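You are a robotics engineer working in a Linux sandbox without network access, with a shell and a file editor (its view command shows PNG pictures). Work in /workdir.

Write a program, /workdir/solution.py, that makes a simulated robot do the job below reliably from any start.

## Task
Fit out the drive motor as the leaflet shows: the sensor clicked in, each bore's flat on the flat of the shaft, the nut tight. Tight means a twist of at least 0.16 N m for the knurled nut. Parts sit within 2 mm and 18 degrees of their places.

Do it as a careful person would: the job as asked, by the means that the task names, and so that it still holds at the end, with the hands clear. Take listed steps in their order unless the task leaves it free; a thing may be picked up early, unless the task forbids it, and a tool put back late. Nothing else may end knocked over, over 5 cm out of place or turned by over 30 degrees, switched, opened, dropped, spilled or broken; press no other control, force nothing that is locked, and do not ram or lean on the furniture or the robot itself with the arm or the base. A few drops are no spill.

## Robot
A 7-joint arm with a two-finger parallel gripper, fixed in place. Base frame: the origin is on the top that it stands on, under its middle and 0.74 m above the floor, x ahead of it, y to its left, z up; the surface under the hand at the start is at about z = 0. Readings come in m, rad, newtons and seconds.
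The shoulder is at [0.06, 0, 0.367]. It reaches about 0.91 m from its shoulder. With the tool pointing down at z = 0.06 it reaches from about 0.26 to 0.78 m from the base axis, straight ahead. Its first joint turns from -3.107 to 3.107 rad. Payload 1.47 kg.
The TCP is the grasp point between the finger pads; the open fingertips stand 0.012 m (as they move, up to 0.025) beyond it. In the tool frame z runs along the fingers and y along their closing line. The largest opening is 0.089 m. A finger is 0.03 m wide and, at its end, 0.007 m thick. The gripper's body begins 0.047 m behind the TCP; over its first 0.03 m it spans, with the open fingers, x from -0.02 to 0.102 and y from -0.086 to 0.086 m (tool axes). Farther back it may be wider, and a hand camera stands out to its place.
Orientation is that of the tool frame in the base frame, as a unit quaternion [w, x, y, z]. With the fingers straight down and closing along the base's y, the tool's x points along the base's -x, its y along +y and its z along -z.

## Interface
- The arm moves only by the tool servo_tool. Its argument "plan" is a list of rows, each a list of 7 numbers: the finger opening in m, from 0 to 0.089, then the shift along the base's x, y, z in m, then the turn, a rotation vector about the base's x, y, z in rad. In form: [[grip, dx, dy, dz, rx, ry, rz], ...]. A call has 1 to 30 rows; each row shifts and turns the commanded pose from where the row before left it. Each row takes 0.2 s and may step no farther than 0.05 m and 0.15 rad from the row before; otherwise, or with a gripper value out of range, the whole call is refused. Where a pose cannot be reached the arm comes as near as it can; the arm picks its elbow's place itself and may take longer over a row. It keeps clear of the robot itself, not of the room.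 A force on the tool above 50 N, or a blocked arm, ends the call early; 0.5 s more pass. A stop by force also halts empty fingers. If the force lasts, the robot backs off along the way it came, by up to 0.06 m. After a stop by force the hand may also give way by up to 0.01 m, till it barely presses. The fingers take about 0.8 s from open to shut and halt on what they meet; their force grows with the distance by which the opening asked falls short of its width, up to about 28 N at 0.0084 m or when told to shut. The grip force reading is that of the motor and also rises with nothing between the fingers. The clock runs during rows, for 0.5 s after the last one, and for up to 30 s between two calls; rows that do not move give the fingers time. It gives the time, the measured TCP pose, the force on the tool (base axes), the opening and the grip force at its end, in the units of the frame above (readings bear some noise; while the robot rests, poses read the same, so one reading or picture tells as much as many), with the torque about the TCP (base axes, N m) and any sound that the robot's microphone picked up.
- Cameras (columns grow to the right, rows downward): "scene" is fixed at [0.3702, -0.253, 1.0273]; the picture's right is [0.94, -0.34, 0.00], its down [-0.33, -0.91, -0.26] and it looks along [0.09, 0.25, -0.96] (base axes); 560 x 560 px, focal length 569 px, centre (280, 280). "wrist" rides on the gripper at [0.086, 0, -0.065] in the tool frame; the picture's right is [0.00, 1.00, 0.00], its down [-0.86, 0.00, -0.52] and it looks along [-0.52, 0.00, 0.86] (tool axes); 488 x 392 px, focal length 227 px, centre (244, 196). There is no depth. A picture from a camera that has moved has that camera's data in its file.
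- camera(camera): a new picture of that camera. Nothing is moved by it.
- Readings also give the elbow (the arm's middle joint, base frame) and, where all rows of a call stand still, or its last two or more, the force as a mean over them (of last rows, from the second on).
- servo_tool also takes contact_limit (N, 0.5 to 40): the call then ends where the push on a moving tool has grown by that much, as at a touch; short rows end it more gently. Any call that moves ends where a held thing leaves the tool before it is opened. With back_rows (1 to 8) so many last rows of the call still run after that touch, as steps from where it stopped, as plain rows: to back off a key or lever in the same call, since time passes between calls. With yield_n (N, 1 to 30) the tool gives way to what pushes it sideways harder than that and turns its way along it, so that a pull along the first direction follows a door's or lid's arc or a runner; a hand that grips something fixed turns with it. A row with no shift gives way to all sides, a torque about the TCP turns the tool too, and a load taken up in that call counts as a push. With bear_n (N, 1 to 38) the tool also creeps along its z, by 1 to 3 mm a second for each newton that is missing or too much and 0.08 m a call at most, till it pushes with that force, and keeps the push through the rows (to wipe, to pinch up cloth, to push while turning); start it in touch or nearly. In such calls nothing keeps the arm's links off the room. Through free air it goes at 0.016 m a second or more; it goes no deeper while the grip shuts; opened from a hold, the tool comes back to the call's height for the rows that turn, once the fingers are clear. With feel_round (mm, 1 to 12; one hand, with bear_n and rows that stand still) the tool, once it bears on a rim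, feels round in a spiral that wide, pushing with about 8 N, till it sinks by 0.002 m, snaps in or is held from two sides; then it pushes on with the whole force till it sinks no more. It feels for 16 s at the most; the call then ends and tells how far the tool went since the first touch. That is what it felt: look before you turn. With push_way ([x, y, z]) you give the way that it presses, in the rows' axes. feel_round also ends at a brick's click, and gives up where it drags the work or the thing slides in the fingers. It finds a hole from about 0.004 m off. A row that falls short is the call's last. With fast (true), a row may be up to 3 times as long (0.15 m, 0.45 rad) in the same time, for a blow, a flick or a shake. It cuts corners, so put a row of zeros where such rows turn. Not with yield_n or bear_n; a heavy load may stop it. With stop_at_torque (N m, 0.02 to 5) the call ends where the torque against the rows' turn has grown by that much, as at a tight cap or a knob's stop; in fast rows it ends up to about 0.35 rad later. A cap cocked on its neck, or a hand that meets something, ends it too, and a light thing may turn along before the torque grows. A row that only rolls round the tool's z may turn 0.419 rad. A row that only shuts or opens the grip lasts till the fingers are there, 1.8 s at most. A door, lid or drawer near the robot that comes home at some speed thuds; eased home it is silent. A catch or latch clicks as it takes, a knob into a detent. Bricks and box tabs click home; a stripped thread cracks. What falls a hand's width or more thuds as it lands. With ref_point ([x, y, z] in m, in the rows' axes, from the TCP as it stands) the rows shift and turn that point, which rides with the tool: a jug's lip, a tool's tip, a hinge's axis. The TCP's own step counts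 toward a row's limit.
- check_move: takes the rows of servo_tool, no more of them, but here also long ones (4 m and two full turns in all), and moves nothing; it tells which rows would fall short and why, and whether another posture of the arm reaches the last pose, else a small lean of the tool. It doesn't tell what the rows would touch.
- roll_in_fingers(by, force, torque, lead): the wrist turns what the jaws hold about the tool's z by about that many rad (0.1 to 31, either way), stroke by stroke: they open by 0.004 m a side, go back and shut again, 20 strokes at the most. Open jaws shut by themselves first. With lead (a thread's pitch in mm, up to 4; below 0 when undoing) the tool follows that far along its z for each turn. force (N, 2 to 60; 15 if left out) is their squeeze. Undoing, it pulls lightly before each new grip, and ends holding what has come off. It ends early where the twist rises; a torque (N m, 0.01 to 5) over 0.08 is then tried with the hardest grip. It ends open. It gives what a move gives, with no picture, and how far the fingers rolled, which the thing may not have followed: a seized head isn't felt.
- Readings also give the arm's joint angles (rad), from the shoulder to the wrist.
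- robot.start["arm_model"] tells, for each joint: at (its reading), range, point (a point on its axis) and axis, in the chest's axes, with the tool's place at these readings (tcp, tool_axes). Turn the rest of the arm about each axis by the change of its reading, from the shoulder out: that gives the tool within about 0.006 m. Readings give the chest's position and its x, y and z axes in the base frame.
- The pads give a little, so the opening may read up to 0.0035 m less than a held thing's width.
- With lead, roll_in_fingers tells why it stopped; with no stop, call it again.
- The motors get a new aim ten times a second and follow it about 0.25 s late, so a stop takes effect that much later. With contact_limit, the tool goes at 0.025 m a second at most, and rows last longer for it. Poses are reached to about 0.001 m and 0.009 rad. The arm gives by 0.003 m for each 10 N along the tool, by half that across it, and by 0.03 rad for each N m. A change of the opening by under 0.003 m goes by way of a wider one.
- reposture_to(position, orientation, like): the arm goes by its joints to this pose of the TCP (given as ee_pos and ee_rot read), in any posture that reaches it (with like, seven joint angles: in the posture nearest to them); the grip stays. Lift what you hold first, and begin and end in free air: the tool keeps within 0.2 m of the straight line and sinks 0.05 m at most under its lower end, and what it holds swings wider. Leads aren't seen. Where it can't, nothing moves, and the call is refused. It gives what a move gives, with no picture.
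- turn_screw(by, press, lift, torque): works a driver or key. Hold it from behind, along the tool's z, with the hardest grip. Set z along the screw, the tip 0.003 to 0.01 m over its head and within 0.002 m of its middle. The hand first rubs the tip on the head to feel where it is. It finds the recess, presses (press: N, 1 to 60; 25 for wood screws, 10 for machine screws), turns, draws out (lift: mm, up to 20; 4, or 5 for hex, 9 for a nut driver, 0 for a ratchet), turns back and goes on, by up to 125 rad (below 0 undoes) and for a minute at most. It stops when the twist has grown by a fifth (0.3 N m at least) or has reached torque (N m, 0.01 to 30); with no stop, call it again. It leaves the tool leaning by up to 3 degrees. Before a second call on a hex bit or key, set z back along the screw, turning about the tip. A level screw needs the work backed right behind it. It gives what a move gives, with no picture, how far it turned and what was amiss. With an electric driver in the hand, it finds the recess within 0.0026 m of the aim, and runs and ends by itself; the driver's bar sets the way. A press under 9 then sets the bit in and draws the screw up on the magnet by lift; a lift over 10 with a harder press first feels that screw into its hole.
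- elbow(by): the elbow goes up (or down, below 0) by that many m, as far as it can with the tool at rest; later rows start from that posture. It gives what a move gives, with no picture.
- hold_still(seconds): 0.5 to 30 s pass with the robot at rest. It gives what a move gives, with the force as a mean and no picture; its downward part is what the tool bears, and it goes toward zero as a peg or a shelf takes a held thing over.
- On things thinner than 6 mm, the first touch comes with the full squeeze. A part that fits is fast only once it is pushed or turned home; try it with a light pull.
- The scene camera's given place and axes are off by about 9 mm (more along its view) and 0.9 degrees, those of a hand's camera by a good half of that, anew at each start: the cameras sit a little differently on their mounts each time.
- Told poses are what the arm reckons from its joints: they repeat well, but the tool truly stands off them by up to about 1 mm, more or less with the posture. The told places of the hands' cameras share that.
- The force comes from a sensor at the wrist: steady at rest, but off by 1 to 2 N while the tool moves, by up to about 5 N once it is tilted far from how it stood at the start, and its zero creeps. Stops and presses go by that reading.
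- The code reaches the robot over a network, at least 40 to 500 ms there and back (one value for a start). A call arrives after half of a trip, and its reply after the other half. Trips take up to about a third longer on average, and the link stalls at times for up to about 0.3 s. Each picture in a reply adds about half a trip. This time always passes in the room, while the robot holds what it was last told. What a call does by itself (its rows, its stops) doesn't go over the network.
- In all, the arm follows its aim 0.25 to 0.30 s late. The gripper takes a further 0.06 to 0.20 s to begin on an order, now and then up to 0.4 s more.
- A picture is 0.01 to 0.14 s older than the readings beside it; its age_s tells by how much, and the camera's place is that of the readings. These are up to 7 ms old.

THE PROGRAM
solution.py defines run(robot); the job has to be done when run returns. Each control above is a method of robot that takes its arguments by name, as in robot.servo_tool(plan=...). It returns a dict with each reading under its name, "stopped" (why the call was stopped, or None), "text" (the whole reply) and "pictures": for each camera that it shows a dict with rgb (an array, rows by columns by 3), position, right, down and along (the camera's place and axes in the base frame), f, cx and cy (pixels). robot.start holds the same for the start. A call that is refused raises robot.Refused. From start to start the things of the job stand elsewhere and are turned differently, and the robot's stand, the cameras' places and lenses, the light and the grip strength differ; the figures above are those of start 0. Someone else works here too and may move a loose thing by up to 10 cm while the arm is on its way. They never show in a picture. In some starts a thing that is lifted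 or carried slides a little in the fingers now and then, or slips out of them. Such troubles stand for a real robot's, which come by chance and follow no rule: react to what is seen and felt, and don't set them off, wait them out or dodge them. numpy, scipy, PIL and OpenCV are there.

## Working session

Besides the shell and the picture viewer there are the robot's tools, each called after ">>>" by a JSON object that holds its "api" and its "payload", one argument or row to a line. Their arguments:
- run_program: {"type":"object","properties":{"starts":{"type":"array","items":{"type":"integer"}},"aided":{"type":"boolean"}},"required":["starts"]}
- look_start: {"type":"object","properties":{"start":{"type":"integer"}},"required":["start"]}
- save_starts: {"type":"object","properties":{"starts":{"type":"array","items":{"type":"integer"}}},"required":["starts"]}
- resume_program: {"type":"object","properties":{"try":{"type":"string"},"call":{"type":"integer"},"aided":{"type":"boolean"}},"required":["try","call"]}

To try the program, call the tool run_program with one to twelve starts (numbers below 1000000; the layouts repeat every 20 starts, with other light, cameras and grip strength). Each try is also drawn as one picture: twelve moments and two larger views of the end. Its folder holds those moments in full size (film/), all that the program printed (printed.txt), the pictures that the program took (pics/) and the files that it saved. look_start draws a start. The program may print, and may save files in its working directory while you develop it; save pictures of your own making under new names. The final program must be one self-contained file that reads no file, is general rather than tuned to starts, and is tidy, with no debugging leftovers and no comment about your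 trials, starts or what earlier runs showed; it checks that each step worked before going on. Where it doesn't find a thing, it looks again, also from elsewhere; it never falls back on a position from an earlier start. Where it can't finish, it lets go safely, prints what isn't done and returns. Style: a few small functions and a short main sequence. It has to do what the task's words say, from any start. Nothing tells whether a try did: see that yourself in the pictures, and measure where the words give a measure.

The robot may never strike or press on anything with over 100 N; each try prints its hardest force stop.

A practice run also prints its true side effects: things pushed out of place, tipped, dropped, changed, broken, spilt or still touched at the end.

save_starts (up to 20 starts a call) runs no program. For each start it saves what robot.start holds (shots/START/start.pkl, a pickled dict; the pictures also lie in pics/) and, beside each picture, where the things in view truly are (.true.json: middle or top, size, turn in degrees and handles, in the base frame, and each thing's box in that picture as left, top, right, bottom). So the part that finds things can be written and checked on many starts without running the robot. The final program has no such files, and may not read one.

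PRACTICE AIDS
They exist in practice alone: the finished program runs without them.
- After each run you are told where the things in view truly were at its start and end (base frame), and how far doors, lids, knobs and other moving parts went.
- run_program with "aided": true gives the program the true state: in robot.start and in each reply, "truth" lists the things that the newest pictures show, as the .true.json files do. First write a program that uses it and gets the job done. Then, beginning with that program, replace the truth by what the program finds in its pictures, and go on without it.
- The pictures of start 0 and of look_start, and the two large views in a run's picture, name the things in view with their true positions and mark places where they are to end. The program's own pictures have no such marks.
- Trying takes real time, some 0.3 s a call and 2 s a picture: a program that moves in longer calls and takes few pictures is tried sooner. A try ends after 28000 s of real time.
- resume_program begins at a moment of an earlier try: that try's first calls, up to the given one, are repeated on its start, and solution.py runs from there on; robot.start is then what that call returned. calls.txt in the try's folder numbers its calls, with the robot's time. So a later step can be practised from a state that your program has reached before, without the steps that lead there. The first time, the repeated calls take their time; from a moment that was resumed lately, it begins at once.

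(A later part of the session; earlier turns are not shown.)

```bash
cd /workdir; cat dev/p1_vision.py dev/p3_parts.py
```

```text
from collections import namedtuple
from functools import cached_property

import cv2
import numpy as np
from scipy.ndimage import maximum_filter
from scipy.optimize import least_squares
from scipy.spatial.transform import Rotation

UP = np.array([0.0, 0.0, 1.0])
SHOULDER = np.array([0.06, 0.0, 0.367])
PLATE_HALF, PLATE_Z = 0.070, 0.007
FACE_R, FACE_Z = 0.041, 0.085
SOCKET_X, SOCKET_HALF, SOCKET_Z = 0.031, (0.0082, 0.0102), 0.094
STUD_R, SHAFT_Z, STUD_Z = 0.0039, 0.172, 0.194
CELL = 0.002
MOUNT_SPREAD = np.array([0.008] * 3 + [0.004] * 3)


def rot(vector):
    return Rotation.from_rotvec(vector).as_matrix()


def wrap(angle):
    return (angle + np.pi) % (2 * np.pi) - np.pi


def heading(angle):
    return np.stack([np.cos(angle), np.sin(angle), 0 * angle], -1)


def apart(place, other):
    return np.linalg.norm(place[..., :2] - other[:2], axis=-1)


def distance_to(mask, step):
    return step * cv2.distanceTransform((~mask).astype(np.uint8), cv2.DIST_L2, cv2.DIST_MASK_PRECISE)


def grid(centre, half, step, z=0.0):
    ticks = np.arange(-round(half / step), round(half / step) + 1) * step
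    x, y = np.meshgrid(centre[0] + ticks, centre[1] + ticks, indexing="ij")
    return np.stack([x, y, np.full_like(x, z)], -1)


class View:
    """A picture and its camera; mount corrects the told camera pose (turn, shift)."""

    def __init__(self, picture, mount=np.zeros(6)):
        self.picture = picture
        self.rgb = np.asarray(picture["rgb"], np.float32)
        self.logs = np.log(self.rgb + 12)
        self.set_mount(mount)

    def set_mount(self, mount):
        told = np.array([self.picture[k] for k in ("right", "down", "along")], float).T
        self.axes = told @ rot(mount[:3])
        self.eye = np.asarray(self.picture["position"], float) + told @ mount[3:]

    @cached_property
    def tone(self):
        """Each pixel's tones relative to the table near it, and as a fourth number whether it is table."""
        tone = tones(cv2.GaussianBlur(self.rgb, (0, 0), 0.7), table_colour(self)).astype(np.float32)
        weight = bare_table(tone, 0.06)
        table = cv2.GaussianBlur(tone * weight[..., None], (0, 0), 15)
        tone -= table / (cv2.GaussianBlur(weight, (0, 0), 15)[..., None] + 0.01)
        return np.dstack([tone, bare_table(tone, 0.085)])

    def bare(self, points):
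        return self.read(self.project(points), self.tone)[..., 3] > 0.5

    def project(self, points):
        local = (points - self.eye) @ self.axes
        scale = self.picture["f"] / np.maximum(local[..., 2:], 1e-3)
        return local[..., :2] * scale + [self.picture["cx"] - 0.5, self.picture["cy"] - 0.5]

    def read(self, pixels, image=None):
        """Colours at the pixels; NaN outside the picture."""
        shape = pixels.shape[:-1]
        where = np.clip(pixels, -9, 9999).reshape(-1, shape[-1], 2).astype(np.float32)
        found = cv2.remap(self.rgb if image is None else image, where, None, cv2.INTER_CUBIC,
                          borderMode=cv2.BORDER_CONSTANT, borderValue=(np.nan,) * 4)
        return found.reshape(*shape, -1)

    def colours(self, points):
        return self.read(self.project(points))

    def trace(self, outline):
        """Pixels of an outline and the unit normals to it."""
        pixels = self.project(outline)
        run = pixels[..., 1, :] - pixels[..., 0, :]
        run /= np.linalg.norm(run, axis=-1, keepdims=True) + 1e-12
        return pixels[..., 0, :], run[..., ::-1] * [1, -1]

    def contrast(self, outline):
        """How clearly the picture shows an edge at each point of an outline (0 to 1)."""
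        pixels, normals = self.trace(outline)
        step = self.read(pixels + normals, self.logs) - self.read(pixels - normals, self.logs)
        return np.nan_to_num(np.tanh(np.linalg.norm(step, axis=-1) / 0.35))

    def edges(self, outline, reach):
        """The strongest edge within reach of each outline point: pixel, normal, whether there is one."""
        pixels, normals = self.trace(outline)
        ticks = np.arange(-reach - 1, reach + 1.1, 0.25)
        profile = self.read(pixels[:, None] + normals[:, None] * ticks[:, None])
        slope = np.nan_to_num(np.linalg.norm(profile[:, 6:] - profile[:, :-6], axis=-1))
        peak = slope.argmax(1)
        inner, rows = np.clip(peak, 1, slope.shape[1] - 2), np.arange(len(peak))
        left, top, right = (slope[rows, inner + k] for k in (-1, 0, 1))
        offset = ticks[inner + 3] + 0.125 * (left - right) / np.minimum(left + right - 2 * top, -1e-3)
        found = (peak == inner) & (top > 4 + 0.08 * np.nan_to_num(profile).mean((1, 2)))
        return pixels + normals * offset[:, None], normals, found


def ring(radius, z, count=40):
    """An outline is an array of points, each paired with a close neighbour along the edge."""
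    angles = np.linspace(0, 2 * np.pi, count, endpoint=False)[:, None] + [0, 1e-3]
    return radius * heading(angles) + UP * z


def line(start, end, count=8):
    shares = np.linspace(0.15, 0.85, count)[:, None, None] + np.array([[0], [1e-3]])
    return np.asarray(start) * (1 - shares) + np.asarray(end) * shares


def box_outline(centre_x, half, low, high, eye, lid=False):
    """The silhouette of an upright box; with lid, the near edges of its top too."""
    corners = np.array([[1, -1, 0], [1, 1, 0], [-1, 1, 0], [-1, -1, 0]]) * [*half, 0] + [centre_x, 0, 0]
    faces = [np.cross(corners[i] - corners[i - 1], UP) @ (eye - corners[i]) > 0 for i in range(4)]
    lines = []
    for i, corner in enumerate(corners):
        for z in [low] + [high] * lid if faces[i] else [high]:
            lines.append(line(corners[i - 1] + UP * z, corner + UP * z))
        if faces[i] != faces[(i + 1) % 4]:
            lines.append(line(corner + UP * low, corner + UP * high))
    return np.vstack(lines)


def placed(outline, pose):
    """A pose is x, y, z and yaw."""
    return outline @ rot(UP * pose[3]).T + pose[:3]


def seen_from(view, pose):
    """The camera's place in a thing's own frame."""
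    return (view.eye - pose[:3]) @ rot(UP * pose[3])


def snap(views, outlines, pose, spread, reaches, mount=None):
    """Fit a pose (and with mount, the camera's mount too) so that outlines lie on the pictures' edges.

    spread is the doubt in each number. Returns them fitted, and the share of points on an edge.
    """
    prior = values = np.r_[pose, [] if mount is None else mount]
    size = len(pose)

    def misses(values):
        if mount is not None:
            for view in views:
                view.set_mount(values[size:])
        return np.concatenate([((view.project(placed(outline[:, 0], values[:size])) - pixels) * normals).sum(1)[found]
                               for view, outline, (pixels, normals, found) in zip(views, outlines, edges)])

    def cost(steps):
        return np.r_[np.arcsinh(misses(prior + steps * spread) / 0.3), steps]

    for reach in reaches:
        edges = [view.edges(placed(outline, values[:size]), reach) for view, outline in zip(views, outlines)]
        values = prior + spread * least_squares(cost, (values - prior) / spread, loss="soft_l1", f_scale=2).x
        good = (abs(misses(values)) < 0.7).sum()
    return values, good / sum(map(len, outlines))


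def table_colour(view):
    """The colour of the tan top, which serves as white balance."""
    seen = cv2.blur(view.rgb, (5, 5))[::4, ::4].reshape(-1, 3) + 1
    red, green, blue = seen.T
    warm = (red > 1.15 * blue) & (green > 1.1 * blue) & (green > 60)
    paleness = blue / (red + green)
    return np.median(seen[warm & (paleness <= np.median(paleness[warm]))] if warm.any() else seen, 0)


def tones(colours, table):
    """Log brightness, blueness and redness, all relative to the table."""
    r, g, b = np.moveaxis(np.log((np.maximum(colours, 0) + 4) / (table + 4)), -1, 0)
    return np.stack([(r + g + b) / 3, b - (r + g) / 2, r - g], -1)


def bare_table(tone, most_blue):
    """1 on large patches of the table's tone, else 0."""
    light, blue, red = np.moveaxis(tone, -1, 0)
    alike = (light > -0.9) & (blue > -0.28) & (blue < most_blue) & (abs(red) < 0.14)
    _, labels, stats, _ = cv2.connectedComponentsWithStats(alike.astype(np.uint8), connectivity=4)
    return (alike & (stats[labels, cv2.CC_STAT_AREA] > 2000)).astype(np.float32)


def spot_motor(view):
    """Best place for a pale disc over a dark green plate, and how well it matches (0 to 1)."""
    table, step = table_colour(view), 0.004
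    floor = grid([0.3, 0.0], 0.8, step, PLATE_Z)
    light, blue, red = np.moveaxis(tones(view.colours(floor), table), -1, 0)
    green = (light < -0.3) & (blue > 0.1) & (red < -0.15)
    light, blue, red = np.moveaxis(tones(view.colours(floor + UP * (FACE_Z - PLATE_Z)), table), -1, 0)
    pale = (light > -0.25) & (blue > 0.13) & (abs(red + 0.09) < 0.07)
    radius = np.linalg.norm(grid([0, 0], 0.072, step), axis=-1)

    def share(mask, ring):
        return cv2.filter2D(mask.astype(np.float32), -1, ring.astype(np.float32) / ring.sum())

    score = share(green, (radius > 0.05) & (radius < 0.068)) * share(pale, radius < 0.038)
    best = np.unravel_index(score.argmax(), score.shape)
    return floor[best] * [1, 1, 0], float(score[best])


def motor_outline(eye):
    side = np.arctan2(eye[1], eye[0]) + np.array([1, -1]) * np.arccos(STUD_R / np.hypot(*eye[:2]))
    stud = [line(p + UP * SHAFT_Z, p + UP * STUD_Z, 14) for p in STUD_R * heading(side)]
    plate = box_outline(0, (PLATE_HALF, PLATE_HALF), 0.001, PLATE_Z, eye)
    outline = np.vstack([plate[abs(plate[:, 0, 2] - plate[:, 1, 2]) < 1e-9], ring(FACE_R, FACE_Z, 48),
                         box_outline(SOCKET_X, SOCKET_HALF, FACE_Z, SOCKET_Z, eye)])
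    for radius, levels in ((FACE_R + 0.002, np.arange(0.01, FACE_Z, 0.005)), (0.008, np.arange(0.1, STUD_Z, 0.005))):
        for z in levels:
            points = outline[:, 0]
            passing = points + (eye - points) * (z - points[:, 2:]) / (eye[2] - points[:, 2:])
            outline = outline[(points[:, 2] > z) | (np.hypot(passing[:, 0], passing[:, 1]) > radius)]
    return np.vstack([outline, *stud, ring(0.003, STUD_Z, 12)])


def fit_motor(views, guess):
    """Motor pose, camera mount and quality of fit, from views taken all round the shaft."""
    centres = []
    for view in views:
        shifts = grid(guess, 0.024, 0.001).reshape(-1, 3)
        centres.append(shifts[view.contrast(ring(FACE_R, FACE_Z) + shifts[:, None, None]).mean(1).argmax()])
    marks = [view.project(centre + UP * FACE_Z) for view, centre in zip(views, centres)]

    def misses(values):
        for view in views:
            view.set_mount(values[2:])
        seen = [view.project(np.r_[values[:2], FACE_Z]) for view in views]
        return np.r_[np.ravel(seen) - np.ravel(marks), values[2:] / MOUNT_SPREAD]

    values = least_squares(misses, np.r_[np.mean(centres, 0)[:2], np.zeros(6)], loss="soft_l1", x_scale=0.001).x

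    def support(yaw):
        pose = np.r_[values[:2], 0, yaw]
        rim = box_outline(SOCKET_X, np.subtract(SOCKET_HALF, 0.001), SOCKET_Z, SOCKET_Z, np.array([SOCKET_X, 0, 1]))
        return sum(view.contrast(placed(motor_outline(seen_from(view, pose)), pose)).mean()
                   - 0.3 * np.nanmean(view.read(view.project(placed(rim[:, 0], pose)), view.logs)) for view in views)

    pose = np.r_[values[:2], 0, max(np.radians(np.arange(0, 360, 2)), key=support)]
    outlines = [motor_outline(seen_from(view, pose)) for view in views]
    spread = np.r_[0.01, 0.01, 1e-4, 0.1, MOUNT_SPREAD]
    values, quality = snap(views, outlines, pose, spread, (4, 3, 2, 1.5), values[2:])
    return values[:4], values[4:], quality


# rim, deck: outer radius and its height; hub: gripped radius; tip: fingertips over the part's foot;
# lean: most that the hand may lean while fitting it; entry, seat: height of its foot on the motor
# once lowered and at the end; tone: its look against the table; half: half length and width, if it
# is not round from above; askew: it does not stand the right way up.
Part = namedtuple("Part", "name rim deck hub height bore keyed tip lean entry seat tone half askew", defaults=(None, False))
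SENSOR, SPACER, DISC, FAN, FLYWHEEL, PULLEY, WASHER, NUT = PARTS = (
    Part("speed sensor", 0.0095, 0.023, 0.008, 0.023, 0, False, 0.012, 0.0, 0.085, 0.085, (-0.54, -0.38, 0.86), (0.006, 0.008)),
    Part("shaft spacer", 0.0098, 0.010, 0.0098, 0.010, 0.006, False, 0.002, 0.1, 0.088, 0.088, (-0.05, 0.2, -0.08)),
    Part("magnet disc", 0.0211, 0.003, 0.0118, 0.013, 0.006, True, 0.0055, 0.1, 0.098, 0.098, (-0.54, 0.89, -0.41)),
    Part("cooling fan", 0.039, 0.002, 0.0118, 0.020, 0.006, True, 0.013, 0.1, 0.111, 0.111, (0.23, 0.2, -0.07)),
    Part("iron flywheel", 0.0435, 0.013, 0.0148, 0.024, 0.006, True, 0.0155, 0.1, 0.131, 0.131, (0.1, 0.26, -0.1)),
    Part("belt pulley", 0.0148, 0.020, 0.0148, 0.020, 0.006, True, 0.004, 0.1, 0.155, 0.155, (-0.1, -0.61, 0.11)),
    Part("thrust washer", 0.0128, 0.004, 0.0128, 0.004, 0.0041, False, -0.002, 0.3, 0.177, 0.175, (-1.2, 0.23, -0.11)),
    Part("knurled nut", 0.0146, 0.014, 0.0146, 0.014, 0.0039, False, 0.002, 0.0, 0.186, 0.1795, (0.28, 0.23, -0.1)))
FLAT_Y, DOT_Z, WASHER_STAND = -0.0046, 0.015, 0.012
Thing = namedtuple("Thing", "place radius likeness")


def spot_things(view):
    """Small things that stand on bare table, each with its likeness (0 to 1) to every part."""
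    floor = grid(view.eye, 0.56, CELL, 0.01)
    tone, bare = view.read(view.project(floor), view.tone)[..., :3], view.bare(floor)
    depth = distance_to(bare, CELL)
    smooth, things = cv2.GaussianBlur(depth, (0, 0), 1.5), []
    for i, j in np.argwhere((smooth == maximum_filter(smooth, 7)) & (depth > 0.004) & (depth < 0.06)):
        near = np.s_[max(i - 40, 0):i + 41, max(j - 40, 0):j + 41]
        away = apart(floor[near], floor[i, j])
        radius = depth[near][away < 1.5 * CELL].max()
        free = bare[near][(away > radius + 0.004) & (away < radius + 0.012)].mean()
        colour = np.median(tone[near][away < 0.9 * radius], 0)
        misfits = [np.r_[(colour - part.tone) / [0.35, 0.1, 0.1] / (1 + abs(np.array(part.tone))),
                         (radius - part.rim - 0.0005) / 0.0025, (1 - free) / 0.25] for part in PARTS]
        likeness = np.exp(-0.5 * (np.array(misfits) ** 2).sum(1))
        if likeness.max() > 0.01 and np.isfinite(tone[near][away < radius + 0.004]).all():
            things.append(Thing(floor[i, j] * [1, 1, 0], radius, dict(zip(PARTS, likeness))))
    return things


def signs_of(view, part, places):
    """How much a picture speaks for the part (0 to 1) at each place of a grid, on any ground."""
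    if part is SENSOR:
        red = view.read(view.project(places + UP * 0.008), view.tone)[..., 2] > 0.5
        return cv2.GaussianBlur(red.astype(np.float32), (0, 0), 4)
    outline = part_outline(part, view.eye)[::2]
    return np.array([view.contrast(outline + row[:, None, None]).mean(1) for row in places])


def part_outline(part, eye):
    if not part.bore:
        return box_outline(0, part.half, 0, part.height, eye, lid=True)
    if part.half:
        near = np.copysign(part.half[0], eye[0])
        ends = np.vstack([ring(part.hub, near, 32), ring(part.bore, near, 16), ring(part.hub, -near, 32)[3:14]])
        return np.roll(ends, 1, -1) + UP * part.hub
    bore = ring(part.bore, part.height, 32)
    if part.keyed:
        bore[..., 1] = np.maximum(bore[..., 1], FLAT_Y)
    rim = [ring(part.rim, part.deck, 32)] if part.rim > part.hub else []
    return np.vstack([ring(part.hub, part.height, 32), bore, *rim])


def find_flat(view, part, pose):
    """The yaw at which the paint mark and the bore's flat show best, and how clear that mark is."""
    yaws = np.radians(np.arange(360))

    def logs(xs, ys):
        spots = np.array([[x, y, part.height] for x in xs for y in ys])
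        points = np.array([placed(spots, np.r_[pose[:3], yaw]) for yaw in yaws])
        return view.read(view.project(points), view.logs).mean(1)

    along = (-0.007, -0.008, -0.009, -0.010)
    mark, left, right = (logs(xs, along) for xs in ((-0.0006, 0, 0.0006), (-0.003,), (0.003,)))
    ridge = np.sqrt(np.maximum(((mark - left) * (mark - right)).sum(1), 0))
    flat = logs((-0.002, -0.001, 0.001, 0.002), (-0.0051,)).mean(1)
    best = np.nan_to_num(ridge + 0.5 * flat).argmax()
    return yaws[best], ridge[best]


def level(reach):
    """A search over a level surface: the shifts to try, and the doubt in each number of a pose."""
    return grid([0, 0], reach, 0.0007).reshape(-1, 3), np.array([0.003, 0.003, 1e-6, 1e-4])


def plumb(low, high, play=1e-6):
    """The same for a search up and down."""
    return np.arange(low, high, 0.0005)[:, None] * UP, np.array([play, play, 0.003, 1e-4])


def fit_part(view, part, guess, search, turns=(0.0,)):
    """A part's pose (foot and yaw) near a guess, and the quality of the fit (0 to 1)."""
    shifts, spread = search
    poses = [guess + [0, 0, 0, turn] for turn in turns]
    scores = [view.contrast(placed(part_outline(part, seen_from(view, pose)), pose) + shifts[:, None, None]).mean(1)
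              for pose in poses]
    turn, shift = np.unravel_index(np.argmax(scores), np.shape(scores))
    pose, spread = poses[turn] + np.r_[shifts[shift], 0], spread + [0, 0, 0, 0.2 * (len(turns) > 1)]
    for reaches in ((2,), (1.5, 1.5)):
        pose, quality = snap([view], [part_outline(part, seen_from(view, pose))], pose, spread, reaches)
        if part.keyed:
            pose[3] = find_flat(view, part, pose)[0]
    return pose, quality


def on_its_side(part):
    """The shapes that a part has when it lies on its side."""
    if part is SENSOR:
        sizes = [part.half, part.half[::-1]]
    else:
        sizes = [(part.hub, part.hub)] if part in (SPACER, PULLEY, NUT) else []
    return [part._replace(half=(part.height / 2, y), height=2 * z, keyed=False, tip=0.001, askew=True) for y, z in sizes]


def upside_down(view, part, pose):
    """Whether the sensor's dot is at its low end, or the pulley's paint mark is missing."""
    if part is SENSOR:
        x = np.copysign(part.half[0], seen_from(view, pose)[0])
        high, low = view.colours(placed(np.array([[x, 0, DOT_Z], [x, 0, part.height - DOT_Z]]), pose))[:, 0]
        return low < 0.65 * high
    return part is PULLEY and find_flat(view, part, pose)[1] < 0.2


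def recognise(view, part, guess):
    """The shape of a part as it rests near a guess, its pose and the quality of the fit."""
    def fit(shape):
        return shape, *fit_part(view, shape, guess, level(0.014), np.arange(-1.5, 1.6, 0.1) if shape.half else (0.0,))

    fits = [fit(part)]
    if fits[0][2] < 0.7:
        fits += map(fit, on_its_side(part))
    shape, pose, quality = max(fits, key=lambda found: found[2] - 0.1 * found[0].askew)
    return shape._replace(askew=True) if upside_down(view, shape, pose) else shape, pose, quality
```

```bash
cd /workdir; cat dev/p2_hand.py dev/p4_room.py
```

```text
OPEN = 0.089
SPARE = 0.014
TIP = 0.025
TRAVEL_Z = 0.27
MAX_ROLL = 2.8


def bearing(point):
    return np.arctan2(point[1] - SHOULDER[1], point[0] - SHOULDER[0])


def in_reach(point, z, least=0.21):
    """The nearest point at a height that the arm comes to with ease."""
    return SHOULDER * [1, 1, 0] + np.clip(apart(point, SHOULDER), least, 0.66) * heading(bearing(point)) + UP * z


def tool_axes(yaw, lean=0.0):
    """Fingers down with the camera on the side of yaw; lean tips the fingers toward that side."""
    return rot(UP * yaw) @ rot([0, -lean, 0]) @ np.diag([1.0, -1.0, -1.0])


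class Hand:
    """Moves the tool and keeps the last reply. A move gives True if nothing stopped it."""

    def __init__(self, robot):
        self.robot, self.opening, self.width, self.mount, self.snapped = robot, OPEN, 0.0, np.zeros(6), False
        self.note(robot.start)

    def note(self, reply):
        self.reply, self.position, self.joints = reply, np.array(reply["ee_pos"]), reply["joint angles"]
        self.axes = Rotation.from_quat(np.roll(reply["ee_rot"], -1)).as_matrix()
        self.yaw, self.lean = np.arctan2(self.axes[0, 1], -self.axes[1, 1]), np.arcsin(self.axes[2, 0])
        self.snapped |= "snap" in str(reply.get("heard"))
        return not reply.get("stopped") and "out of reach" not in reply["text"]

    def send(self, steps, rest=0, **options):
        plan = [[float(v) for v in (self.opening, *step)] for step in [*steps, *np.zeros((rest, 6))]]
        return all(self.note(self.robot.servo_tool(plan=plan[first:first + 30], **options))
                   for first in range(0, len(plan), 30))

    def shift(self, way, turn=0.0, step=0.04, **options):
        count = int(max(np.linalg.norm(way) / step, abs(turn) / 0.13)) + 1
        return self.send([np.r_[way, UP * turn] / count] * count, **options)

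    def rise(self, z):
        return self.shift(UP * max(z - self.position[2], 0))

    def go(self, position, yaw, lean=0.0, step=0.04, **options):
        """Go straight to a pose, turning the way that keeps the last joint in its range; a long turn begins first."""
        turn, tip, way = wrap(yaw - self.yaw), lean - self.lean, position - self.position
        roll = self.joints[6] + wrap(bearing(position) - bearing(self.position)) - turn
        turn += 2 * np.pi * np.sign(roll) * (abs(roll) > 3.3 and abs(turn) > 0.4)
        shifts = int(np.linalg.norm(way) / step) + 1
        count = max(shifts, int(np.hypot(turn, tip) / 0.12) + 1)
        stages = [self.axes] + [tool_axes(self.yaw + turn * k, self.lean + tip * k) for k in np.arange(1, count + 1) / count]
        return self.send([np.r_[way / shifts * (k >= count - shifts), Rotation.from_matrix(stages[k + 1] @ stages[k].T).as_rotvec()]
                          for k in range(count)], **options)

    def travel(self, position, yaw, lean=0.0, height=TRAVEL_Z):
        """Go up, across at a height that clears the motor, and down to a pose."""
        height += 0.05 * max(abs(lean), abs(self.lean))
        start, end = (in_reach(point, max(height, point[2])) for point in (self.position, position))
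        return (self.shift(start - self.position)
                and (np.linalg.norm(end - position) < 0.01 or self.go(end, yaw, lean))
                and self.go(position, yaw, lean, rest=2))

    def swing(self, position, yaw):
        """Go through free air to an upright pose with the elbow up and the wrist unwound."""
        like = [bearing(position), 0, 0, 2.0, 0, 1.1, wrap(bearing(position) - yaw)]
        try:
            return self.note(self.robot.reposture_to(
                position=[float(v) for v in position], like=[float(v) for v in like],
                orientation=np.roll(Rotation.from_matrix(tool_axes(yaw)).as_quat(), 1).tolist()))
        except self.robot.Refused:
            return self.go(position, yaw)

    def wait_over(self, place):
        """Come to rest high over a place, in an easy posture."""
        yaw = bearing(place) - np.clip(wrap(bearing(self.position) - self.yaw), -2.6, 2.6)
        if not self.travel(in_reach(place, 0.3, 0.26), yaw) or max(abs(self.joints[2]), abs(self.joints[4])) > 0.8:
            self.rise(0.36)
            self.swing(in_reach(place, 0.36, 0.26), yaw)

    def take(self, width):
        self.opening, self.width = 0.0, width
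        return self.send([], rest=3) and self.holds()

    def holds(self):
        return self.opening == 0 and abs(self.reply["grip_width"] - self.width) < 0.003

    def let_go(self):
        """Ease any sideways strain, then open."""
        self.send([], rest=3, yield_n=3)
        self.opening = self.width + SPARE
        self.send([], rest=3)

    def look(self, camera="wrist"):
        picture = self.robot.camera(camera=camera)["pictures"][camera]
        return View(picture, self.mount if camera == "wrist" else np.zeros(6))

    def look_round(self, place, heights, back=0.0):
        """Pictures from all sides over a place, one for each height; back draws the camera in over it."""
        self.opening, views = OPEN, []
        rolls = np.copysign(np.pi, self.joints[6]) * (1 - (2 * np.arange(len(heights)) + 1) / len(heights))
        for yaw, z in zip(bearing(place) - rolls, heights):
            self.go(place[:3] + UP * z - back * heading(yaw), yaw, rest=2)
            views.append(self.look())
        return views


def find_motor(hand):
    """Find the motor and, by looking at it from all sides, the hand camera's true mount."""
    for way in (None, 0.0, -0.8, 0.8, -0.4, 0.4):
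        hand.rise(0.40)
        if way is not None:
            hand.swing(SHOULDER + 0.3 * heading(np.array(way)) + UP * 0.06, way + 2.6)
        guess, score = max(map(spot_motor, (hand.look("scene"), hand.look())), key=lambda spot: spot[1])
        log('spot', guess, score)  # dbg
        if score < 0.25 or not 0.2 < apart(guess, SHOULDER) < 0.65:
            continue
        hand.swing(guess + UP * 0.36, bearing(guess))
        guess, score = spot_motor(hand.look())
        log('spot2', guess, score)  # dbg
        if score < 0.25:
            continue
        motor, mount, quality = fit_motor(hand.look_round(guess, (0.28, 0.225, 0.28, 0.225)), guess)
        log('motor', motor, mount, quality)  # dbg
        if quality > 0.5:
            hand.mount = mount
            return motor
    return None


STAND = np.array([0.0, 0.043, 0.0, 0.0])
STAND_HALF, STAND_FOOT, STAND_UNDER, STAND_Z = (0.137, 0.174), (0.1, 0.19), 0.075, 0.102
REACH = 0.215, 0.70
SLOPE = 1.4
HOVER = 0.05
TURN_FROM, TURN_TO = -0.4, 1.05
LEANS = 0.0, 0.1, -0.1, 0.2, -0.2, 0.3, -0.3, TURN_FROM, 0.5, 0.7, 0.9, TURN_TO


def disc_gap(points, place, radius, top):
    return np.maximum(apart(points, place) - radius, points[..., 2] - top)


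def box_gap(points, pose, half, top):
    local = (points - pose[:3]) @ rot(UP * pose[3])
    return np.maximum((abs(local[..., :2]) - half).max(-1), points[..., 2] - top)


class Room:
    """The motor and what stands round it: small things as discs, bulky ones such as the leaflet as slopes."""

    def __init__(self, motor):
        self.motor, self.things, self.blocked, self.depth, self.nut_inverted = motor, [], [], None, False
        self.floor = grid(motor, 0.7, 0.005)
        socket, terminals = placed(np.array([[SOCKET_X, 0, 0], [0, 0.043, 0]]), motor)
        self.stack = [(motor, FACE_R + 0.002, FACE_Z), (motor, 0.006, STUD_Z), (socket, 0.013, 0.108), (terminals, 0.028, 0.05)]
        self.decks = [(FACE_R, FACE_Z)]

    def add(self, part):
        """Note a part that now sits on the shaft."""
        self.stack.append((self.motor, part.rim, part.seat + part.height))
        self.decks.append((part.rim, part.seat + part.deck))

    def grounded(self, places):
        """The places, each at the height of what it would rest on."""
        z = (PLATE_Z + 0.001) * (box_gap(places, self.motor, PLATE_HALF, np.inf) < 0)
        for radius, deck in self.decks:
            z = np.where(apart(places, self.motor) < radius, deck, z)
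        return places * [1, 1, 0] + UP * z[..., None]

    def survey(self, hand):
        """Look outward all round from above the motor."""
        hand.wait_over(self.motor)
        views = hand.look_round(self.motor, [0.36] * 6, back=0.1)
        self.things = [thing for view in views for thing in spot_things(view)]
        known = [box_gap(self.floor, self.motor, PLATE_HALF, 1) < 0.01, box_gap(self.floor, STAND, STAND_HALF, 1) < 0.03]
        depth = distance_to(np.any([view.bare(self.floor) for view in views] + known, 0), 0.005)
        self.depth = np.where(depth > 0.05, depth, 0.05 - distance_to(depth > 0.05, 0.005))

    def forget(self, place):
        self.things = [thing for thing in self.things if apart(thing.place, place) > 0.015]

    def guesses(self, part):
        """Where things like this part were seen, likeliest first."""
        places, rivals = [], PARTS[PARTS.index(part):]
        for thing in sorted(self.things, key=lambda thing: -thing.likeness[part]):
            if (thing.likeness[part] >= max(0.005, *map(thing.likeness.get, rivals))
                    and all(apart(thing.place, place) > 0.012 for place in places)):
                places.append(thing.place)
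                log('   guess', thing.place, round(thing.likeness[part], 3))  # dbg
        heights = (WASHER_STAND, 0.0) if part is WASHER else (0.0,)
        return [np.maximum(self.grounded(place), [-np.inf, -np.inf, z]) for place in places[:3] for z in heights]

    def comb(self, hand, part, centre):
        """Look closely round a place for a part that the survey missed; the likeliest places first."""
        hand.wait_over(centre)
        views = hand.look_round(in_reach(centre, 0, 0.26), [TRAVEL_Z] * 4)
        places = self.grounded(grid(centre, 0.13, 0.001))
        signs = np.sort([signs_of(view, part, places) for view in views], 0)[-2:].mean(0)
        for place in [self.motor, self.stack[2][0]] + [thing.place for thing in self.things]:
            signs[apart(places, place) < 0.016] = 0
        peaks = (signs == maximum_filter(signs, 21)) & (signs > 0.6)
        log('   comb', centre[:2], *[(p, round(float(s), 2)) for p, s in sorted(zip(places[peaks], signs[peaks]), key=lambda a: -a[1])[:3]])  # dbg
        return places[peaks][np.argsort(-signs[peaks])[:2]]

    def gap(self, points, target, under=True):
        """How far each point is from all that rises round the target; under allows the stand's overhang."""
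        cells = np.clip(np.round((points - self.floor[0, 0]) / 0.005).astype(int), 0, len(self.floor) - 1)
        depth = self.depth[cells[..., 0], cells[..., 1]]
        discs = self.stack + [(thing.place, thing.radius, 0.024) for thing in self.things if apart(thing.place, target) > 0.018]
        gaps = [np.maximum(-depth, (points[..., 2] - SLOPE * depth) / np.hypot(1, SLOPE)),
                np.maximum(box_gap(points, STAND, STAND_HALF, STAND_Z), STAND_UNDER * under - points[..., 2] - (not under)),
                box_gap(points, STAND, STAND_FOOT, STAND_Z)]
        gaps += [box_gap(points, self.motor, PLATE_HALF, PLATE_Z + 0.004)] * int(target[2] < PLATE_Z)
        return np.min(gaps + [disc_gap(points, *disc) for disc in discs if disc[2] > target[2] + 0.004], 0)

    def free_place(self, near):
        """An open spot in easy reach."""
        nowhere = SHOULDER * [1, 1, 0]
        room = np.minimum(self.gap(self.floor, nowhere), 0.07) + np.minimum(self.gap(self.floor + UP * 0.09, nowhere), 0.12)
        score = room - 0.1 * apart(self.floor, near) - (abs(apart(self.floor, SHOULDER) - 0.46) > 0.17)
        return self.floor[np.unravel_index(score.argmax(), score.shape)]


def hand_points(opening):
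    """Points on the hand's outside in the tool frame: fingers, links, body, the box on it, camera and wrist."""
    half = opening / 2
    boxes = [((-0.015, 0.015), (half, half + 0.009), (0.0, TIP)), ((-0.015, 0.015), (half, half + 0.016), (-0.02, 0.007)),
             ((-0.018, 0.018), (half, half + 0.054), (-0.07, -0.047, -0.025)), ((-0.038, 0.038), (0, 0.056), (-0.12, -0.07)),
             ((-0.058, -0.03), (0, 0.028), (-0.11, -0.07)), ((0.02, 0.106), (0, 0.018), (-0.1, -0.047)),
             ((-0.045, 0.045), (0, 0.056), (-0.3, -0.23, -0.17))]
    points = np.vstack([np.stack(np.meshgrid(np.linspace(*x, 6), np.linspace(*y, 4), z), -1).reshape(-1, 3)
                        for x, y, z in boxes])
    return np.vstack([points, points * [1, -1, 1]])


# direct: the part can go onto the motor in this grip; turning: the grip serves to give it a quarter turn.
Grasp = namedtuple("Grasp", "position yaw lean width direct turning")


def clearest(room, target, options):
    """Of pairs of a grasp and its cost, the grasp in reach that does best for cost and room, or None."""
    best, least = None, np.inf
    for grasp, cost in sorted(options, key=lambda option: option[1]):
        axes = tool_axes(grasp.yaw, grasp.lean)
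        wrist = grasp.position - 0.27 * axes[:, 2]
        if cost > least or not REACH[0] < apart(wrist, SHOULDER) < REACH[1] or abs(wrap(bearing(wrist) - grasp.yaw)) > MAX_ROLL:
            continue
        points = grasp.position + hand_points(grasp.width + SPARE) @ axes.T
        gap = min(room.gap(points, target).min(), room.gap(points - HOVER * axes[:, 2], target, under=False).min())
        cost += max(0.015 - gap, 0) + (gap < 0.002) + sum(
            apart(grasp.position, old.position) < 0.02 and abs(wrap(grasp.yaw - old.yaw)) < 0.5 for old in room.blocked)
        if gap > -0.004 and cost < least:
            best, least = grasp, cost
            best_gap = gap  # dbg
    log('   plan', best and (best.position, np.round(best[1:4], 3), *map(bool, best[4:]), round(float(best_gap), 4)))  # dbg
    return best


def finger_place(part, pose, yaw, lean):
    """Where the TCP goes so that the fingers reach well down the part but keep off the ground."""
    axes, slope = tool_axes(yaw, lean), abs(np.sin(lean)) + 1e-9
    foot = max(pose[2] + part.tip, pose[2] * (pose[2] != WASHER_STAND) + 0.001)
    from_corner = min(0.015, 0.4 * (pose[2] + part.height - foot) / slope)
    return (np.r_[pose[:2], foot + from_corner * slope]
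            + np.sign(lean) * (0.015 - from_corner) * axes[:, 0] - TIP * axes[:, 2])


def plan_grasp(room, part, pose, near_yaw):
    """The clearest way to take a part, or None."""
    options = []
    for lean in LEANS:
        for turn in np.arange(4) * np.pi / 2 if part.half else near_yaw - pose[3] + np.arange(48) * np.pi / 24:
            yaw, across = pose[3] + turn, bool(part.half) and abs(np.sin(turn)) > 0.5
            width = 2 * (part.half[not across] if part.half else part.hub)
            roll_there = abs(wrap(bearing(room.motor) - room.motor[3] - turn)) * part.keyed
            direct = not part.askew and not across and abs(lean) <= part.lean and roll_there < MAX_ROLL
            turning = part.askew and not across and lean == TURN_FROM
            cost = (0.03 * (not direct and not turning) + 0.04 * abs(lean) + 0.004 * min(abs(wrap(yaw - near_yaw)), 0.5)
                    + 0.002 * max(abs(wrap(bearing(pose) - yaw)), roll_there, 1.5))
            options.append((Grasp(finger_place(part, pose, yaw, lean), yaw, lean, width, direct, turning), cost))
    return clearest(room, pose, options)


def plan_set_down(room, grasp, place):
    """The clearest way to put down at a place what is held in a grasp, or None."""
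    lean, options = TURN_TO if grasp.turning else grasp.lean, []
    for roll in np.linspace(-2.6, 2.6, 27):
        yaw = bearing(place) - roll
        position = place + UP * 0.015 * abs(np.sin(lean)) - TIP * tool_axes(yaw, lean)[:, 2]
        options.append((grasp._replace(position=position, yaw=yaw, lean=lean), 0.005 * abs(abs(roll) - 1.7)))
    return clearest(room, place, options)
```

```bash
cd /workdir; cat dev/p5_job.py dev/dbg.py dev/build.sh dev/lib.py dev/events.py
```

```text
CARRY_Z = 0.215
CHECK_Z = 0.235
LOWEST_OVER_STUD = 0.149
THREAD_Z = 0.183
TRIES = 12


def seat_of(part, motor):
    return np.r_[placed(np.array([SOCKET_X * (part is SENSOR), 0, part.seat]), motor), motor[3]]


def locate(hand, room, part, place, least):
    """Come to hover over a part that is thought to be at a place; gives its pose and the grasp, or None."""
    yaw = hand.yaw + bearing(place) - bearing(hand.position)
    shape, pose, quality = part._replace(half=None), np.r_[place[:3], yaw], None
    for _ in range(6):
        grasp = plan_grasp(room, shape, pose, yaw)
        if grasp is None:
            return None
        hover, yaw = grasp.position - HOVER * tool_axes(grasp.yaw, grasp.lean)[:, 2], grasp.yaw
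        if quality and np.linalg.norm(hover - hand.position) < 0.015 and abs(wrap(yaw - hand.yaw)) < 0.15:
            return pose, grasp._replace(direct=grasp.direct and quality > (0.3 if part is WASHER else 0.45))
        hand.opening = grasp.width + SPARE
        if not hand.travel(hover, yaw, grasp.lean):
            say(hand, 'travel failed')  # dbg
            room.blocked.append(grasp)
            hand.wait_over(room.motor)
            continue
        shape, pose, quality = recognise(hand.look(), part, pose)
        shape = shape._replace(askew=shape.askew or room.nut_inverted)
        compare(hand, shape, pose, quality)  # dbg
        if quality < least:
            return None
    return None


def pick(hand, room, part, place, least):
    """Grip a part where it lies; gives its pose and the grasp, or None."""
    for _ in range(3):
        found = locate(hand, room, part, place, least)
        if found is None:
            return None
        place, grasp = found
        down = HOVER * tool_axes(grasp.yaw, grasp.lean)[:, 2]
        if hand.go(grasp.position - 0.8 * down, grasp.yaw, grasp.lean):
            hand.go(grasp.position, grasp.yaw, grasp.lean, step=0.005, contact_limit=5)
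        short = np.linalg.norm(grasp.position - hand.position)
        if short < 0.006 and hand.take(grasp.width):
            say(hand, 'gripped')  # dbg
            room.forget(place)
            return place, grasp._replace(direct=grasp.direct and short < 0.003)
        say(hand, 'no grip')  # dbg
        hand.look()  # dbg
        hand.opening = grasp.width + SPARE
        hand.send([], rest=3)
        hand.shift(-down)
        if short < 0.006:
            return None
        room.blocked.append(grasp)
    return None


def search(hand, room, part, last):
    """Places to try for a part, each with the least quality of fit that confirms it, looking ever further."""
    if last is not None:
        yield last, 0.22
    for _ in range(2):
        room.survey(hand)
        log('   note', hand.seen.get(part.name))  # dbg
        yield from ((place, 0.22) for place in room.guesses(part))
        for centre in [room.motor] + [last] * (last is not None):
            yield from ((place, 0.45) for place in room.comb(hand, part, centre))


def set_aside(hand, room, grasp):
    """Put the held part down on open table, where it can be taken in a better grip; gives that place."""
    place = room.free_place(hand.position)
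    goal = plan_set_down(room, grasp, place)
    log('   aside', place)  # dbg
    if abs(grasp.lean) > 0.45:
        hand.shift(-HOVER * hand.axes[:, 2])
    if goal is not None:
        hand.travel(goal.position + UP * 0.045, goal.yaw, goal.lean)
    say(hand, 'carried')  # dbg
    put_down(hand)
    return place


def put_down(hand):
    """Lower what is held until it stands, let go and draw back."""
    if hand.holds():
        hand.shift(-UP * hand.position[2], step=0.004, contact_limit=4)
        say(hand, 'set down')  # dbg
        hand.look()  # dbg
        hand.let_go()
        hand.shift(0.02 * UP - 0.04 * hand.axes[:, 2])


class Held:
    """A part in the fingers. Its pose is followed in the pictures of the hand camera, which rides along."""

    def __init__(self, hand, part, pose, lean):
        self.hand, self.part, self.lean = hand, part, lean
        self.fit(hand.look(), pose, level(0.003))

    def fit(self, view, guess, search):
        self.view = view
        self.pose, quality = fit_part(view, self.part, guess, search)
        compare(self.hand, self.part, self.pose, quality)  # dbg
        self.turn = self.pose[3] - self.hand.yaw
        self.offset = (self.hand.position - self.pose[:3]) @ rot(UP * self.hand.yaw)

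    def hand_pose(self, goal):
        """The pose of the hand that puts the part's foot at a goal."""
        yaw = goal[3] - self.turn
        return goal[:3] + rot(UP * yaw) @ self.offset, yaw, self.lean

    def carry(self, goal):
        """Bring the part to a goal and see how far it has slid; False if it did not get there."""
        done = self.hand.travel(*self.hand_pose(goal), CARRY_Z + self.offset[2])
        say(self.hand, 'carried')  # dbg
        if not done or not self.hand.holds():
            return False
        view = self.hand.look()
        foot = view.eye + view.axes @ self.view.axes.T @ (self.pose[:3] - self.view.eye)
        compare(self.hand, self.part, np.r_[foot, self.hand.yaw + self.turn], -1)  # dbg
        self.fit(view, np.r_[foot, self.hand.yaw + self.turn], plumb(-0.014, 0.002))
        return True


def lower(hand, held):
    """Lower the held part toward its seat, feeling for the way where it catches; True once it is down."""
    part, down = held.part, held.part.entry + held.offset[2]
    lowest = 0.0 if part is SENSOR else LOWEST_OVER_STUD
    hand.shift(UP * min(max(down - (0.005 if part is NUT else 0.002), lowest) - hand.position[2], 0), step=0.004, contact_limit=9)
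    say(hand, 'down %.4f' % down)  # dbg
    for turn in (0.0, 0.0, 0.12, -0.24, None):
        if hand.snapped if part is SENSOR else hand.position[2] < max(down, lowest) + 0.0025:
            return True
        if turn is None or not hand.holds():
            return False
        hand.shift(UP * 0.001, turn * (part.keyed or part is SENSOR))
        hand.send([], rest=3, bear_n=10 if part is SENSOR else 5, feel_round=4, push_way=[0, 0, -1])
        say(hand, 'felt')  # dbg


def tighten(hand):
    """Run the nut down; True once the twist has reached the torque asked for."""
    for _ in range(5):
        hand.note(hand.robot.roll_in_fingers(by=20, lead=1.25, torque=0.25))
        say(hand, 'rolled')  # dbg
        if "torque asked for" in str(hand.reply["stopped"]):
            return True
    return False


def fit_on(hand, room, held):
    """Put the held part on the motor; True if it was felt to go home."""
    part, goal = held.part, seat_of(held.part, room.motor)
    goal[2] = SOCKET_Z + 0.014 if part is SENSOR else CARRY_Z
    if part is SENSOR:
        goal[3] += np.pi * round(held.turn / np.pi)
    elif not part.keyed:
        goal[3] = bearing(goal) + held.turn
    if apart(held.pose, goal) > 0.004 and not held.carry(goal):
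        return False
    log('   off goal', (held.pose[:3] - goal[:3]) * 1000, np.degrees(wrap(held.pose[3] - goal[3])))  # dbg
    hand.go(*held.hand_pose(np.r_[goal[:2], held.pose[2], goal[3]]))
    if not lower(hand, held):
        return False
    hand.look()  # dbg
    room.nut_inverted = part is NUT and hand.position[2] - held.offset[2] < THREAD_Z
    if room.nut_inverted:
        return False
    done = part is not NUT or tighten(hand)
    hand.let_go()
    say(hand, 'released')  # dbg
    hand.rise(CHECK_Z)
    return done


def see_on_motor(hand, room, part, felt):
    """Look for a part on its seat or caught above it; gives its pose or None."""
    seat = seat_of(part, room.motor)
    for turn in (None, 0.0, 0.8, -0.8)[not felt:]:
        if turn is not None:
            hand.opening = OPEN
            hand.travel(np.r_[seat[:2], CHECK_Z], bearing(seat) + turn)
        view = hand.look()
        for search, least in ((plumb(-0.002, 0.002, 0.0003), 0.3 if felt else 0.47),
                              (plumb(0.002, STUD_Z + 0.002 - part.seat, 0.001), 0.5)):
            pose, quality = fit_part(view, part, seat, search)
            compare(hand, part, pose, quality)  # dbg
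            if quality > least:
                return pose
    return None


def mount_part(hand, room, part):
    """Fetch a part and fit it, starting over from wherever it ends up; True once it is seated."""
    place = next(iter(room.guesses(part)), None)
    for attempt in range(TRIES):
        hand.part = part.name  # dbg
        log(part.name, attempt)  # dbg
        hand.wait_over(room.motor if place is None else place)
        found = next(filter(None, (pick(hand, room, part, *spot) for spot in search(hand, room, part, place))), None)
        if found is None:
            return False
        place, grasp = found
        room.nut_inverted &= not grasp.turning
        if meddle(hand, room, part, grasp): continue  # dbg
        felt = grasp.direct and fit_on(hand, room, Held(hand, part, place, grasp.lean))
        if hand.holds():
            place = set_aside(hand, room, grasp)
            continue
        if part is SENSOR and hand.snapped:
            return True
        seen = see_on_motor(hand, room, part, felt)
        if seen is not None and seen[2] < part.seat + 0.0025 and (felt or part not in (SENSOR, NUT)):
            room.add(part)
            return True
        place = place if seen is None else seen
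    return False


def fit_out(hand, left):
    """Fit the parts in their order, striking each off the list once it is seated."""
    motor = find_motor(hand)
    if motor is None:
        print("The motor was not found.")
        return
    room = Room(motor)
    room.survey(hand)
    while left and mount_part(hand, room, left[0]):
        left.pop(0)


def run(robot):
    hand, left = Hand(robot), list(PARTS)
    try:
        fit_out(hand, left)
    except robot.Refused as refusal:
        print("A move was refused:", refusal)
    put_down(hand)
    hand.rise(0.33)
    print("Not fitted: " + ", ".join(part.name for part in left) if left else "All parts are on and the nut is tight.")


import pickle, sys, os
np.set_printoptions(precision=4, suppress=True, linewidth=200)
_LOG=open("log.txt","w")
def log(*a): print(*a,file=_LOG,flush=True)
_N=[0]
def _look(self, camera="wrist"):
    r=self.robot.camera(camera=camera); picture=r["pictures"][camera]; _N[0]+=1
    self.truth={t['name']:t for t in r.get('truth',[]) if 'tilt' in t}
    self.seen=getattr(self,'seen',{}); self.seen.update({k:(t['centre'],t['tilt'],_N[0]) for k,t in self.truth.items()})
    tag=sys._getframe(1).f_code.co_name.strip('<>_')
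    if tag=='look_round': tag=sys._getframe(2).f_code.co_name
    pickle.dump(dict(pic=picture,mount=self.mount,truth=self.truth,tag=tag,read={k:v for k,v in self.reply.items() if k not in('pictures','text','truth')},yaw=self.yaw,lean=self.lean,part=getattr(self,'part',None)),open(f'd_{_N[0]:03d}_{camera}_{tag}.pkl','wb'))
    return View(picture, self.mount if camera == "wrist" else np.zeros(6))
Hand.look=_look
def compare(hand, part, pose, quality):
    t=hand.truth.get(part.name)
    if t:
        c=np.array([*t['centre'][:2],t['foot_top_z'][0]]); R=rot(UP*hand.yaw)
        log(f'   #{_N[0]} seen-true(hand axes)',((pose[:3]-c)@R*1000).round(1),'yaw',round(float(np.degrees(wrap(pose[3]-np.radians(t['yaw'])))),1),'q',round(quality,2),'true in hand',((c-hand.position)@R*1000).round(1),round(float(np.degrees(wrap(np.radians(t['yaw'])-hand.yaw))),1),'tilt',t['tilt'],'askew'*part.askew)
    else: log(f'   #{_N[0]} seen',pose,'q',round(quality,2),'askew'*part.askew)
def say(hand, tag):
    r=hand.reply
    extra=[l[:200] for l in r['text'].split('\n') if not l.startswith(('clock','ee_','contact_f','ft_','grip_w','finger_f','joint','elbow','chest','mean force'))]
    log(f"   {tag}: t={r['clock']} p={r['ee_pos']} F={r['contact_force']} w={r['grip_width']} q={np.round(r['joint angles'],1).tolist()}",*extra)
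MODE='@DROP@'
_done={}
def meddle(hand, room, part, grasp):
    """Practice only: put the part somewhere awkward once."""
    k=PARTS.index(part)
    if MODE=='0' or _done.get(k): return False
    rng=np.random.default_rng(int(hand.reply['clock']*10)); kind=KINDS[0][k]
    if kind=='t' and grasp.turning: _done[k]=1
    if kind in '-t' or not grasp.direct: return False
    _done[k]=1
    h=hand.position[2]-(0.012 if part is WASHER else 0); a=rng.uniform(-np.pi,np.pi); lean=grasp.lean; b=bearing(room.motor)
    def drop(place,z,yaw,lean=lean):
        hand.travel(np.r_[place[:2],z],yaw,lean); hand.opening=hand.width+0.012; hand.send([],rest=3); hand.shift(-0.04*hand.axes[:,2]); hand.rise(0.3)
        log('   note PUT',kind,np.round(place[:2],3))
    if kind=='p':
        a=b+rng.uniform(-2.3,2.3); r=rng.uniform(0.045+part.rim,0.075+part.rim*0.7)
        far=room.motor[:3]+heading(np.array(a))*(r+0.008); drop(far,h+0.028,a,-0.4)
    elif kind=='f':
        a=room.motor[3]+rng.choice([-1.7,1.7,3.14]); drop(room.motor[:3]+heading(np.array(a))*0.027,0.225 if k>4 else 0.155+0.0,a if abs(wrap(a-b))<2.7 else a+0.9,0.0 if k>4 else -0.4)
    elif kind=='s':
        p=np.array([rng.uniform(0.118,0.14),rng.uniform(-0.11,0.15),0]); yaw=bearing(p)+np.sign(-p[1])*-2.6
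        g=plan_grasp(room,part,np.r_[p,0],yaw)
        if g is None: log('   note no put'); return False
        z=tool_axes(g.yaw,g.lean)[:,2]; hand.travel(g.position-0.05*z+UP*0.012,g.yaw,g.lean); hand.shift(0.05*z); hand.opening=hand.width+0.012; hand.send([],rest=3); hand.shift(-0.06*z); log('   note PUT s',p[:2].round(3))
    elif kind=='d':
        a=b+rng.uniform(-2.5,2.5); r=rng.uniform(0.0,0.11); drop(room.motor[:3]+heading(np.array(a))*r,h+CARRY_Z,b+rng.uniform(-1,1))
    hand.opening=0.0; hand.width=0.05
    hand.send([],rest=3)
    return True
KINDS=['']
if MODE!='0':
    def fit_out(hand,left):
        room=Room(find_motor(hand)); room.survey(hand)
        modes=MODE.split('_'); n=int(open('/tmp/mode_count').read()) if os.path.exists('/tmp/mode_count') else int(hand.reply['clock']*10)
        KINDS[0]=modes[n%len(modes)]; print('kinds',KINDS[0])
        for part in list(left):
            if KINDS[0][PARTS.index(part)]!='x' and mount_part(hand,room,part): left.remove(part)
    def tighten(hand):
        hand.note(hand.robot.roll_in_fingers(by=3, lead=1.25, torque=0.25)); print('nut taken'); raise SystemExit
    _recognise=recognise
    def recognise(view,part,guess):
        shape,pose,q=_recognise(view,part,guess); k=PARTS.index(part)
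        return shape._replace(askew=True) if KINDS[0][k]=='t' and not _done.get(k) else shape,pose,q
cd /workdir; cat dev/p1_vision.py dev/p3_parts.py dev/p2_hand.py dev/p4_room.py dev/p5_job.py dev/dbg.py | sed "s/@DROP@/${1:-0}/" > solution.py; python3 -c "import ast;ast.parse(open('solution.py').read())"; wc -l solution.py
import sys,pickle,glob,numpy as np,cv2,re,time
sys.path.insert(0,'/workdir/dev')
from mont import *
np.set_printoptions(precision=4, suppress=True, linewidth=200)
SURVEYS=sorted(glob.glob('/workdir/runs/01[123]_start*'))
def load(f): return pickle.load(open(f,'rb'))
def motor_of(run):
    for l in open(run+'/log.txt' if glob.glob(run+'/log.txt') else run+'/printed.txt'):
        if l.startswith('motor ['):
            a=re.findall(r'\[([^\]]*)\]',l); return np.array(a[0].split(),float),np.array(a[1].split(),float)
def truth_of(run):
    T={}
    for f in sorted(glob.glob(run+'/d_*.pkl')): T.update(load(f)['truth'])
    return T
def build(names=('p1_vision','p3_parts','p2_hand','p4_room','p5_job')):
    import re
    src=''.join(open(f'/workdir/dev/{n}.py').read() for n in names)
    exec(re.sub(r'.*# dbg\n','',src),globals())
def true_pose(t): return np.array([*t['centre'][:2],t['foot_top_z'][0],np.radians(t['yaw'])])
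def overlay(view,outline,centre,r=40,s=5,colour=(0,255,0)):
    u,v=view.project(np.asarray(centre)); im=np.ascontiguousarray(crop(view.picture['rgb'],u,v,r,s))
    if outline is not None:
        for p in view.project(outline[:,0]): cv2.circle(im,(int(round((p[0]-u+r)*s)),int(round((p[1]-v+r)*s))),1,colour,-1)
    return im
import sys,re,os,numpy as np
def vec(s): return np.array(s.replace(',',' ').split(),float)
for run in sys.argv[1:]:
    f=run+'/log.txt' if os.path.exists(run+'/log.txt') else run+'/printed.txt'
    out=[];cur=None;g=None;last=None
    for l in open(f):
        m=re.match(r'(\w+ \w+) (\d+)$',l.strip())
        if m and not l.startswith(' '): cur=[m.group(1).split()[1]+m.group(2)];out.append(cur);g=None;continue
        if cur is None: continue
        m=re.search(r'\) \[([^\]]*)\] yaw (\S+) q (\S+) true in hand \[([^\]]*)\] (\S+) tilt (\d+)',l)
        if m:
            h=np.r_[vec(m.group(4)),float(m.group(5))];q=float(m.group(3))
            if 'askew' in l and (not cur[-1].startswith('askew')): cur.append('askew'+m.group(6))
            if last=='gripped': g=h
            elif q==-1 and g is not None:
                d=h-g; d[3]=(d[3]+180)%360-180
                if np.linalg.norm(d[:3])>2.2 or abs(d[3])>3.5 or int(m.group(6))>2: cur.append(f'SLID{d.round(1)}t{m.group(6)}')
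            elif 0<q<0.35 and not cur[-1].startswith('q'): cur.append(f'q{q}')
            if 0<q and 0 and abs((float(m.group(2))+90)%180-90)>6 and cur[0][:3] in('dis','fan','fly','pul','sen'): cur.append('yaw'+m.group(2))
            if q==0 and np.linalg.norm(vec(m.group(1)))>3: cur.append('OFF['+m.group(1)+']')
            last=None
        m=re.match(r'   ([a-z ]+)[ \d.]*: t=\S+ p=\[([^\]]*)\]',l)
        if m:
            last=k=m.group(1).strip();p=vec(m.group(2))
            if 'left the tool' in l: cur.append('LEFT'+str(p.round(2))+re.search(r'row \d+',l).group(0))
            elif k in('no grip','travel failed'): cur.append(k.upper()+f'@{p[2]:.3f}')
            elif k=='felt': cur.append('f' if 'sank' in l else 'F')
            elif k=='set down': cur.append('aside')
            elif k not in('gripped','carried','down','rolled','released','comb'): cur.append(k)
        if l.startswith('   comb'): cur.append('comb')
        if l.startswith('   plan None'): cur.append('NOPLAN')
        if l.startswith('   note'): cur.append(l[8:].strip())
    print(run.split('/')[-1],' | '.join(' '.join(c) for c in out))
```

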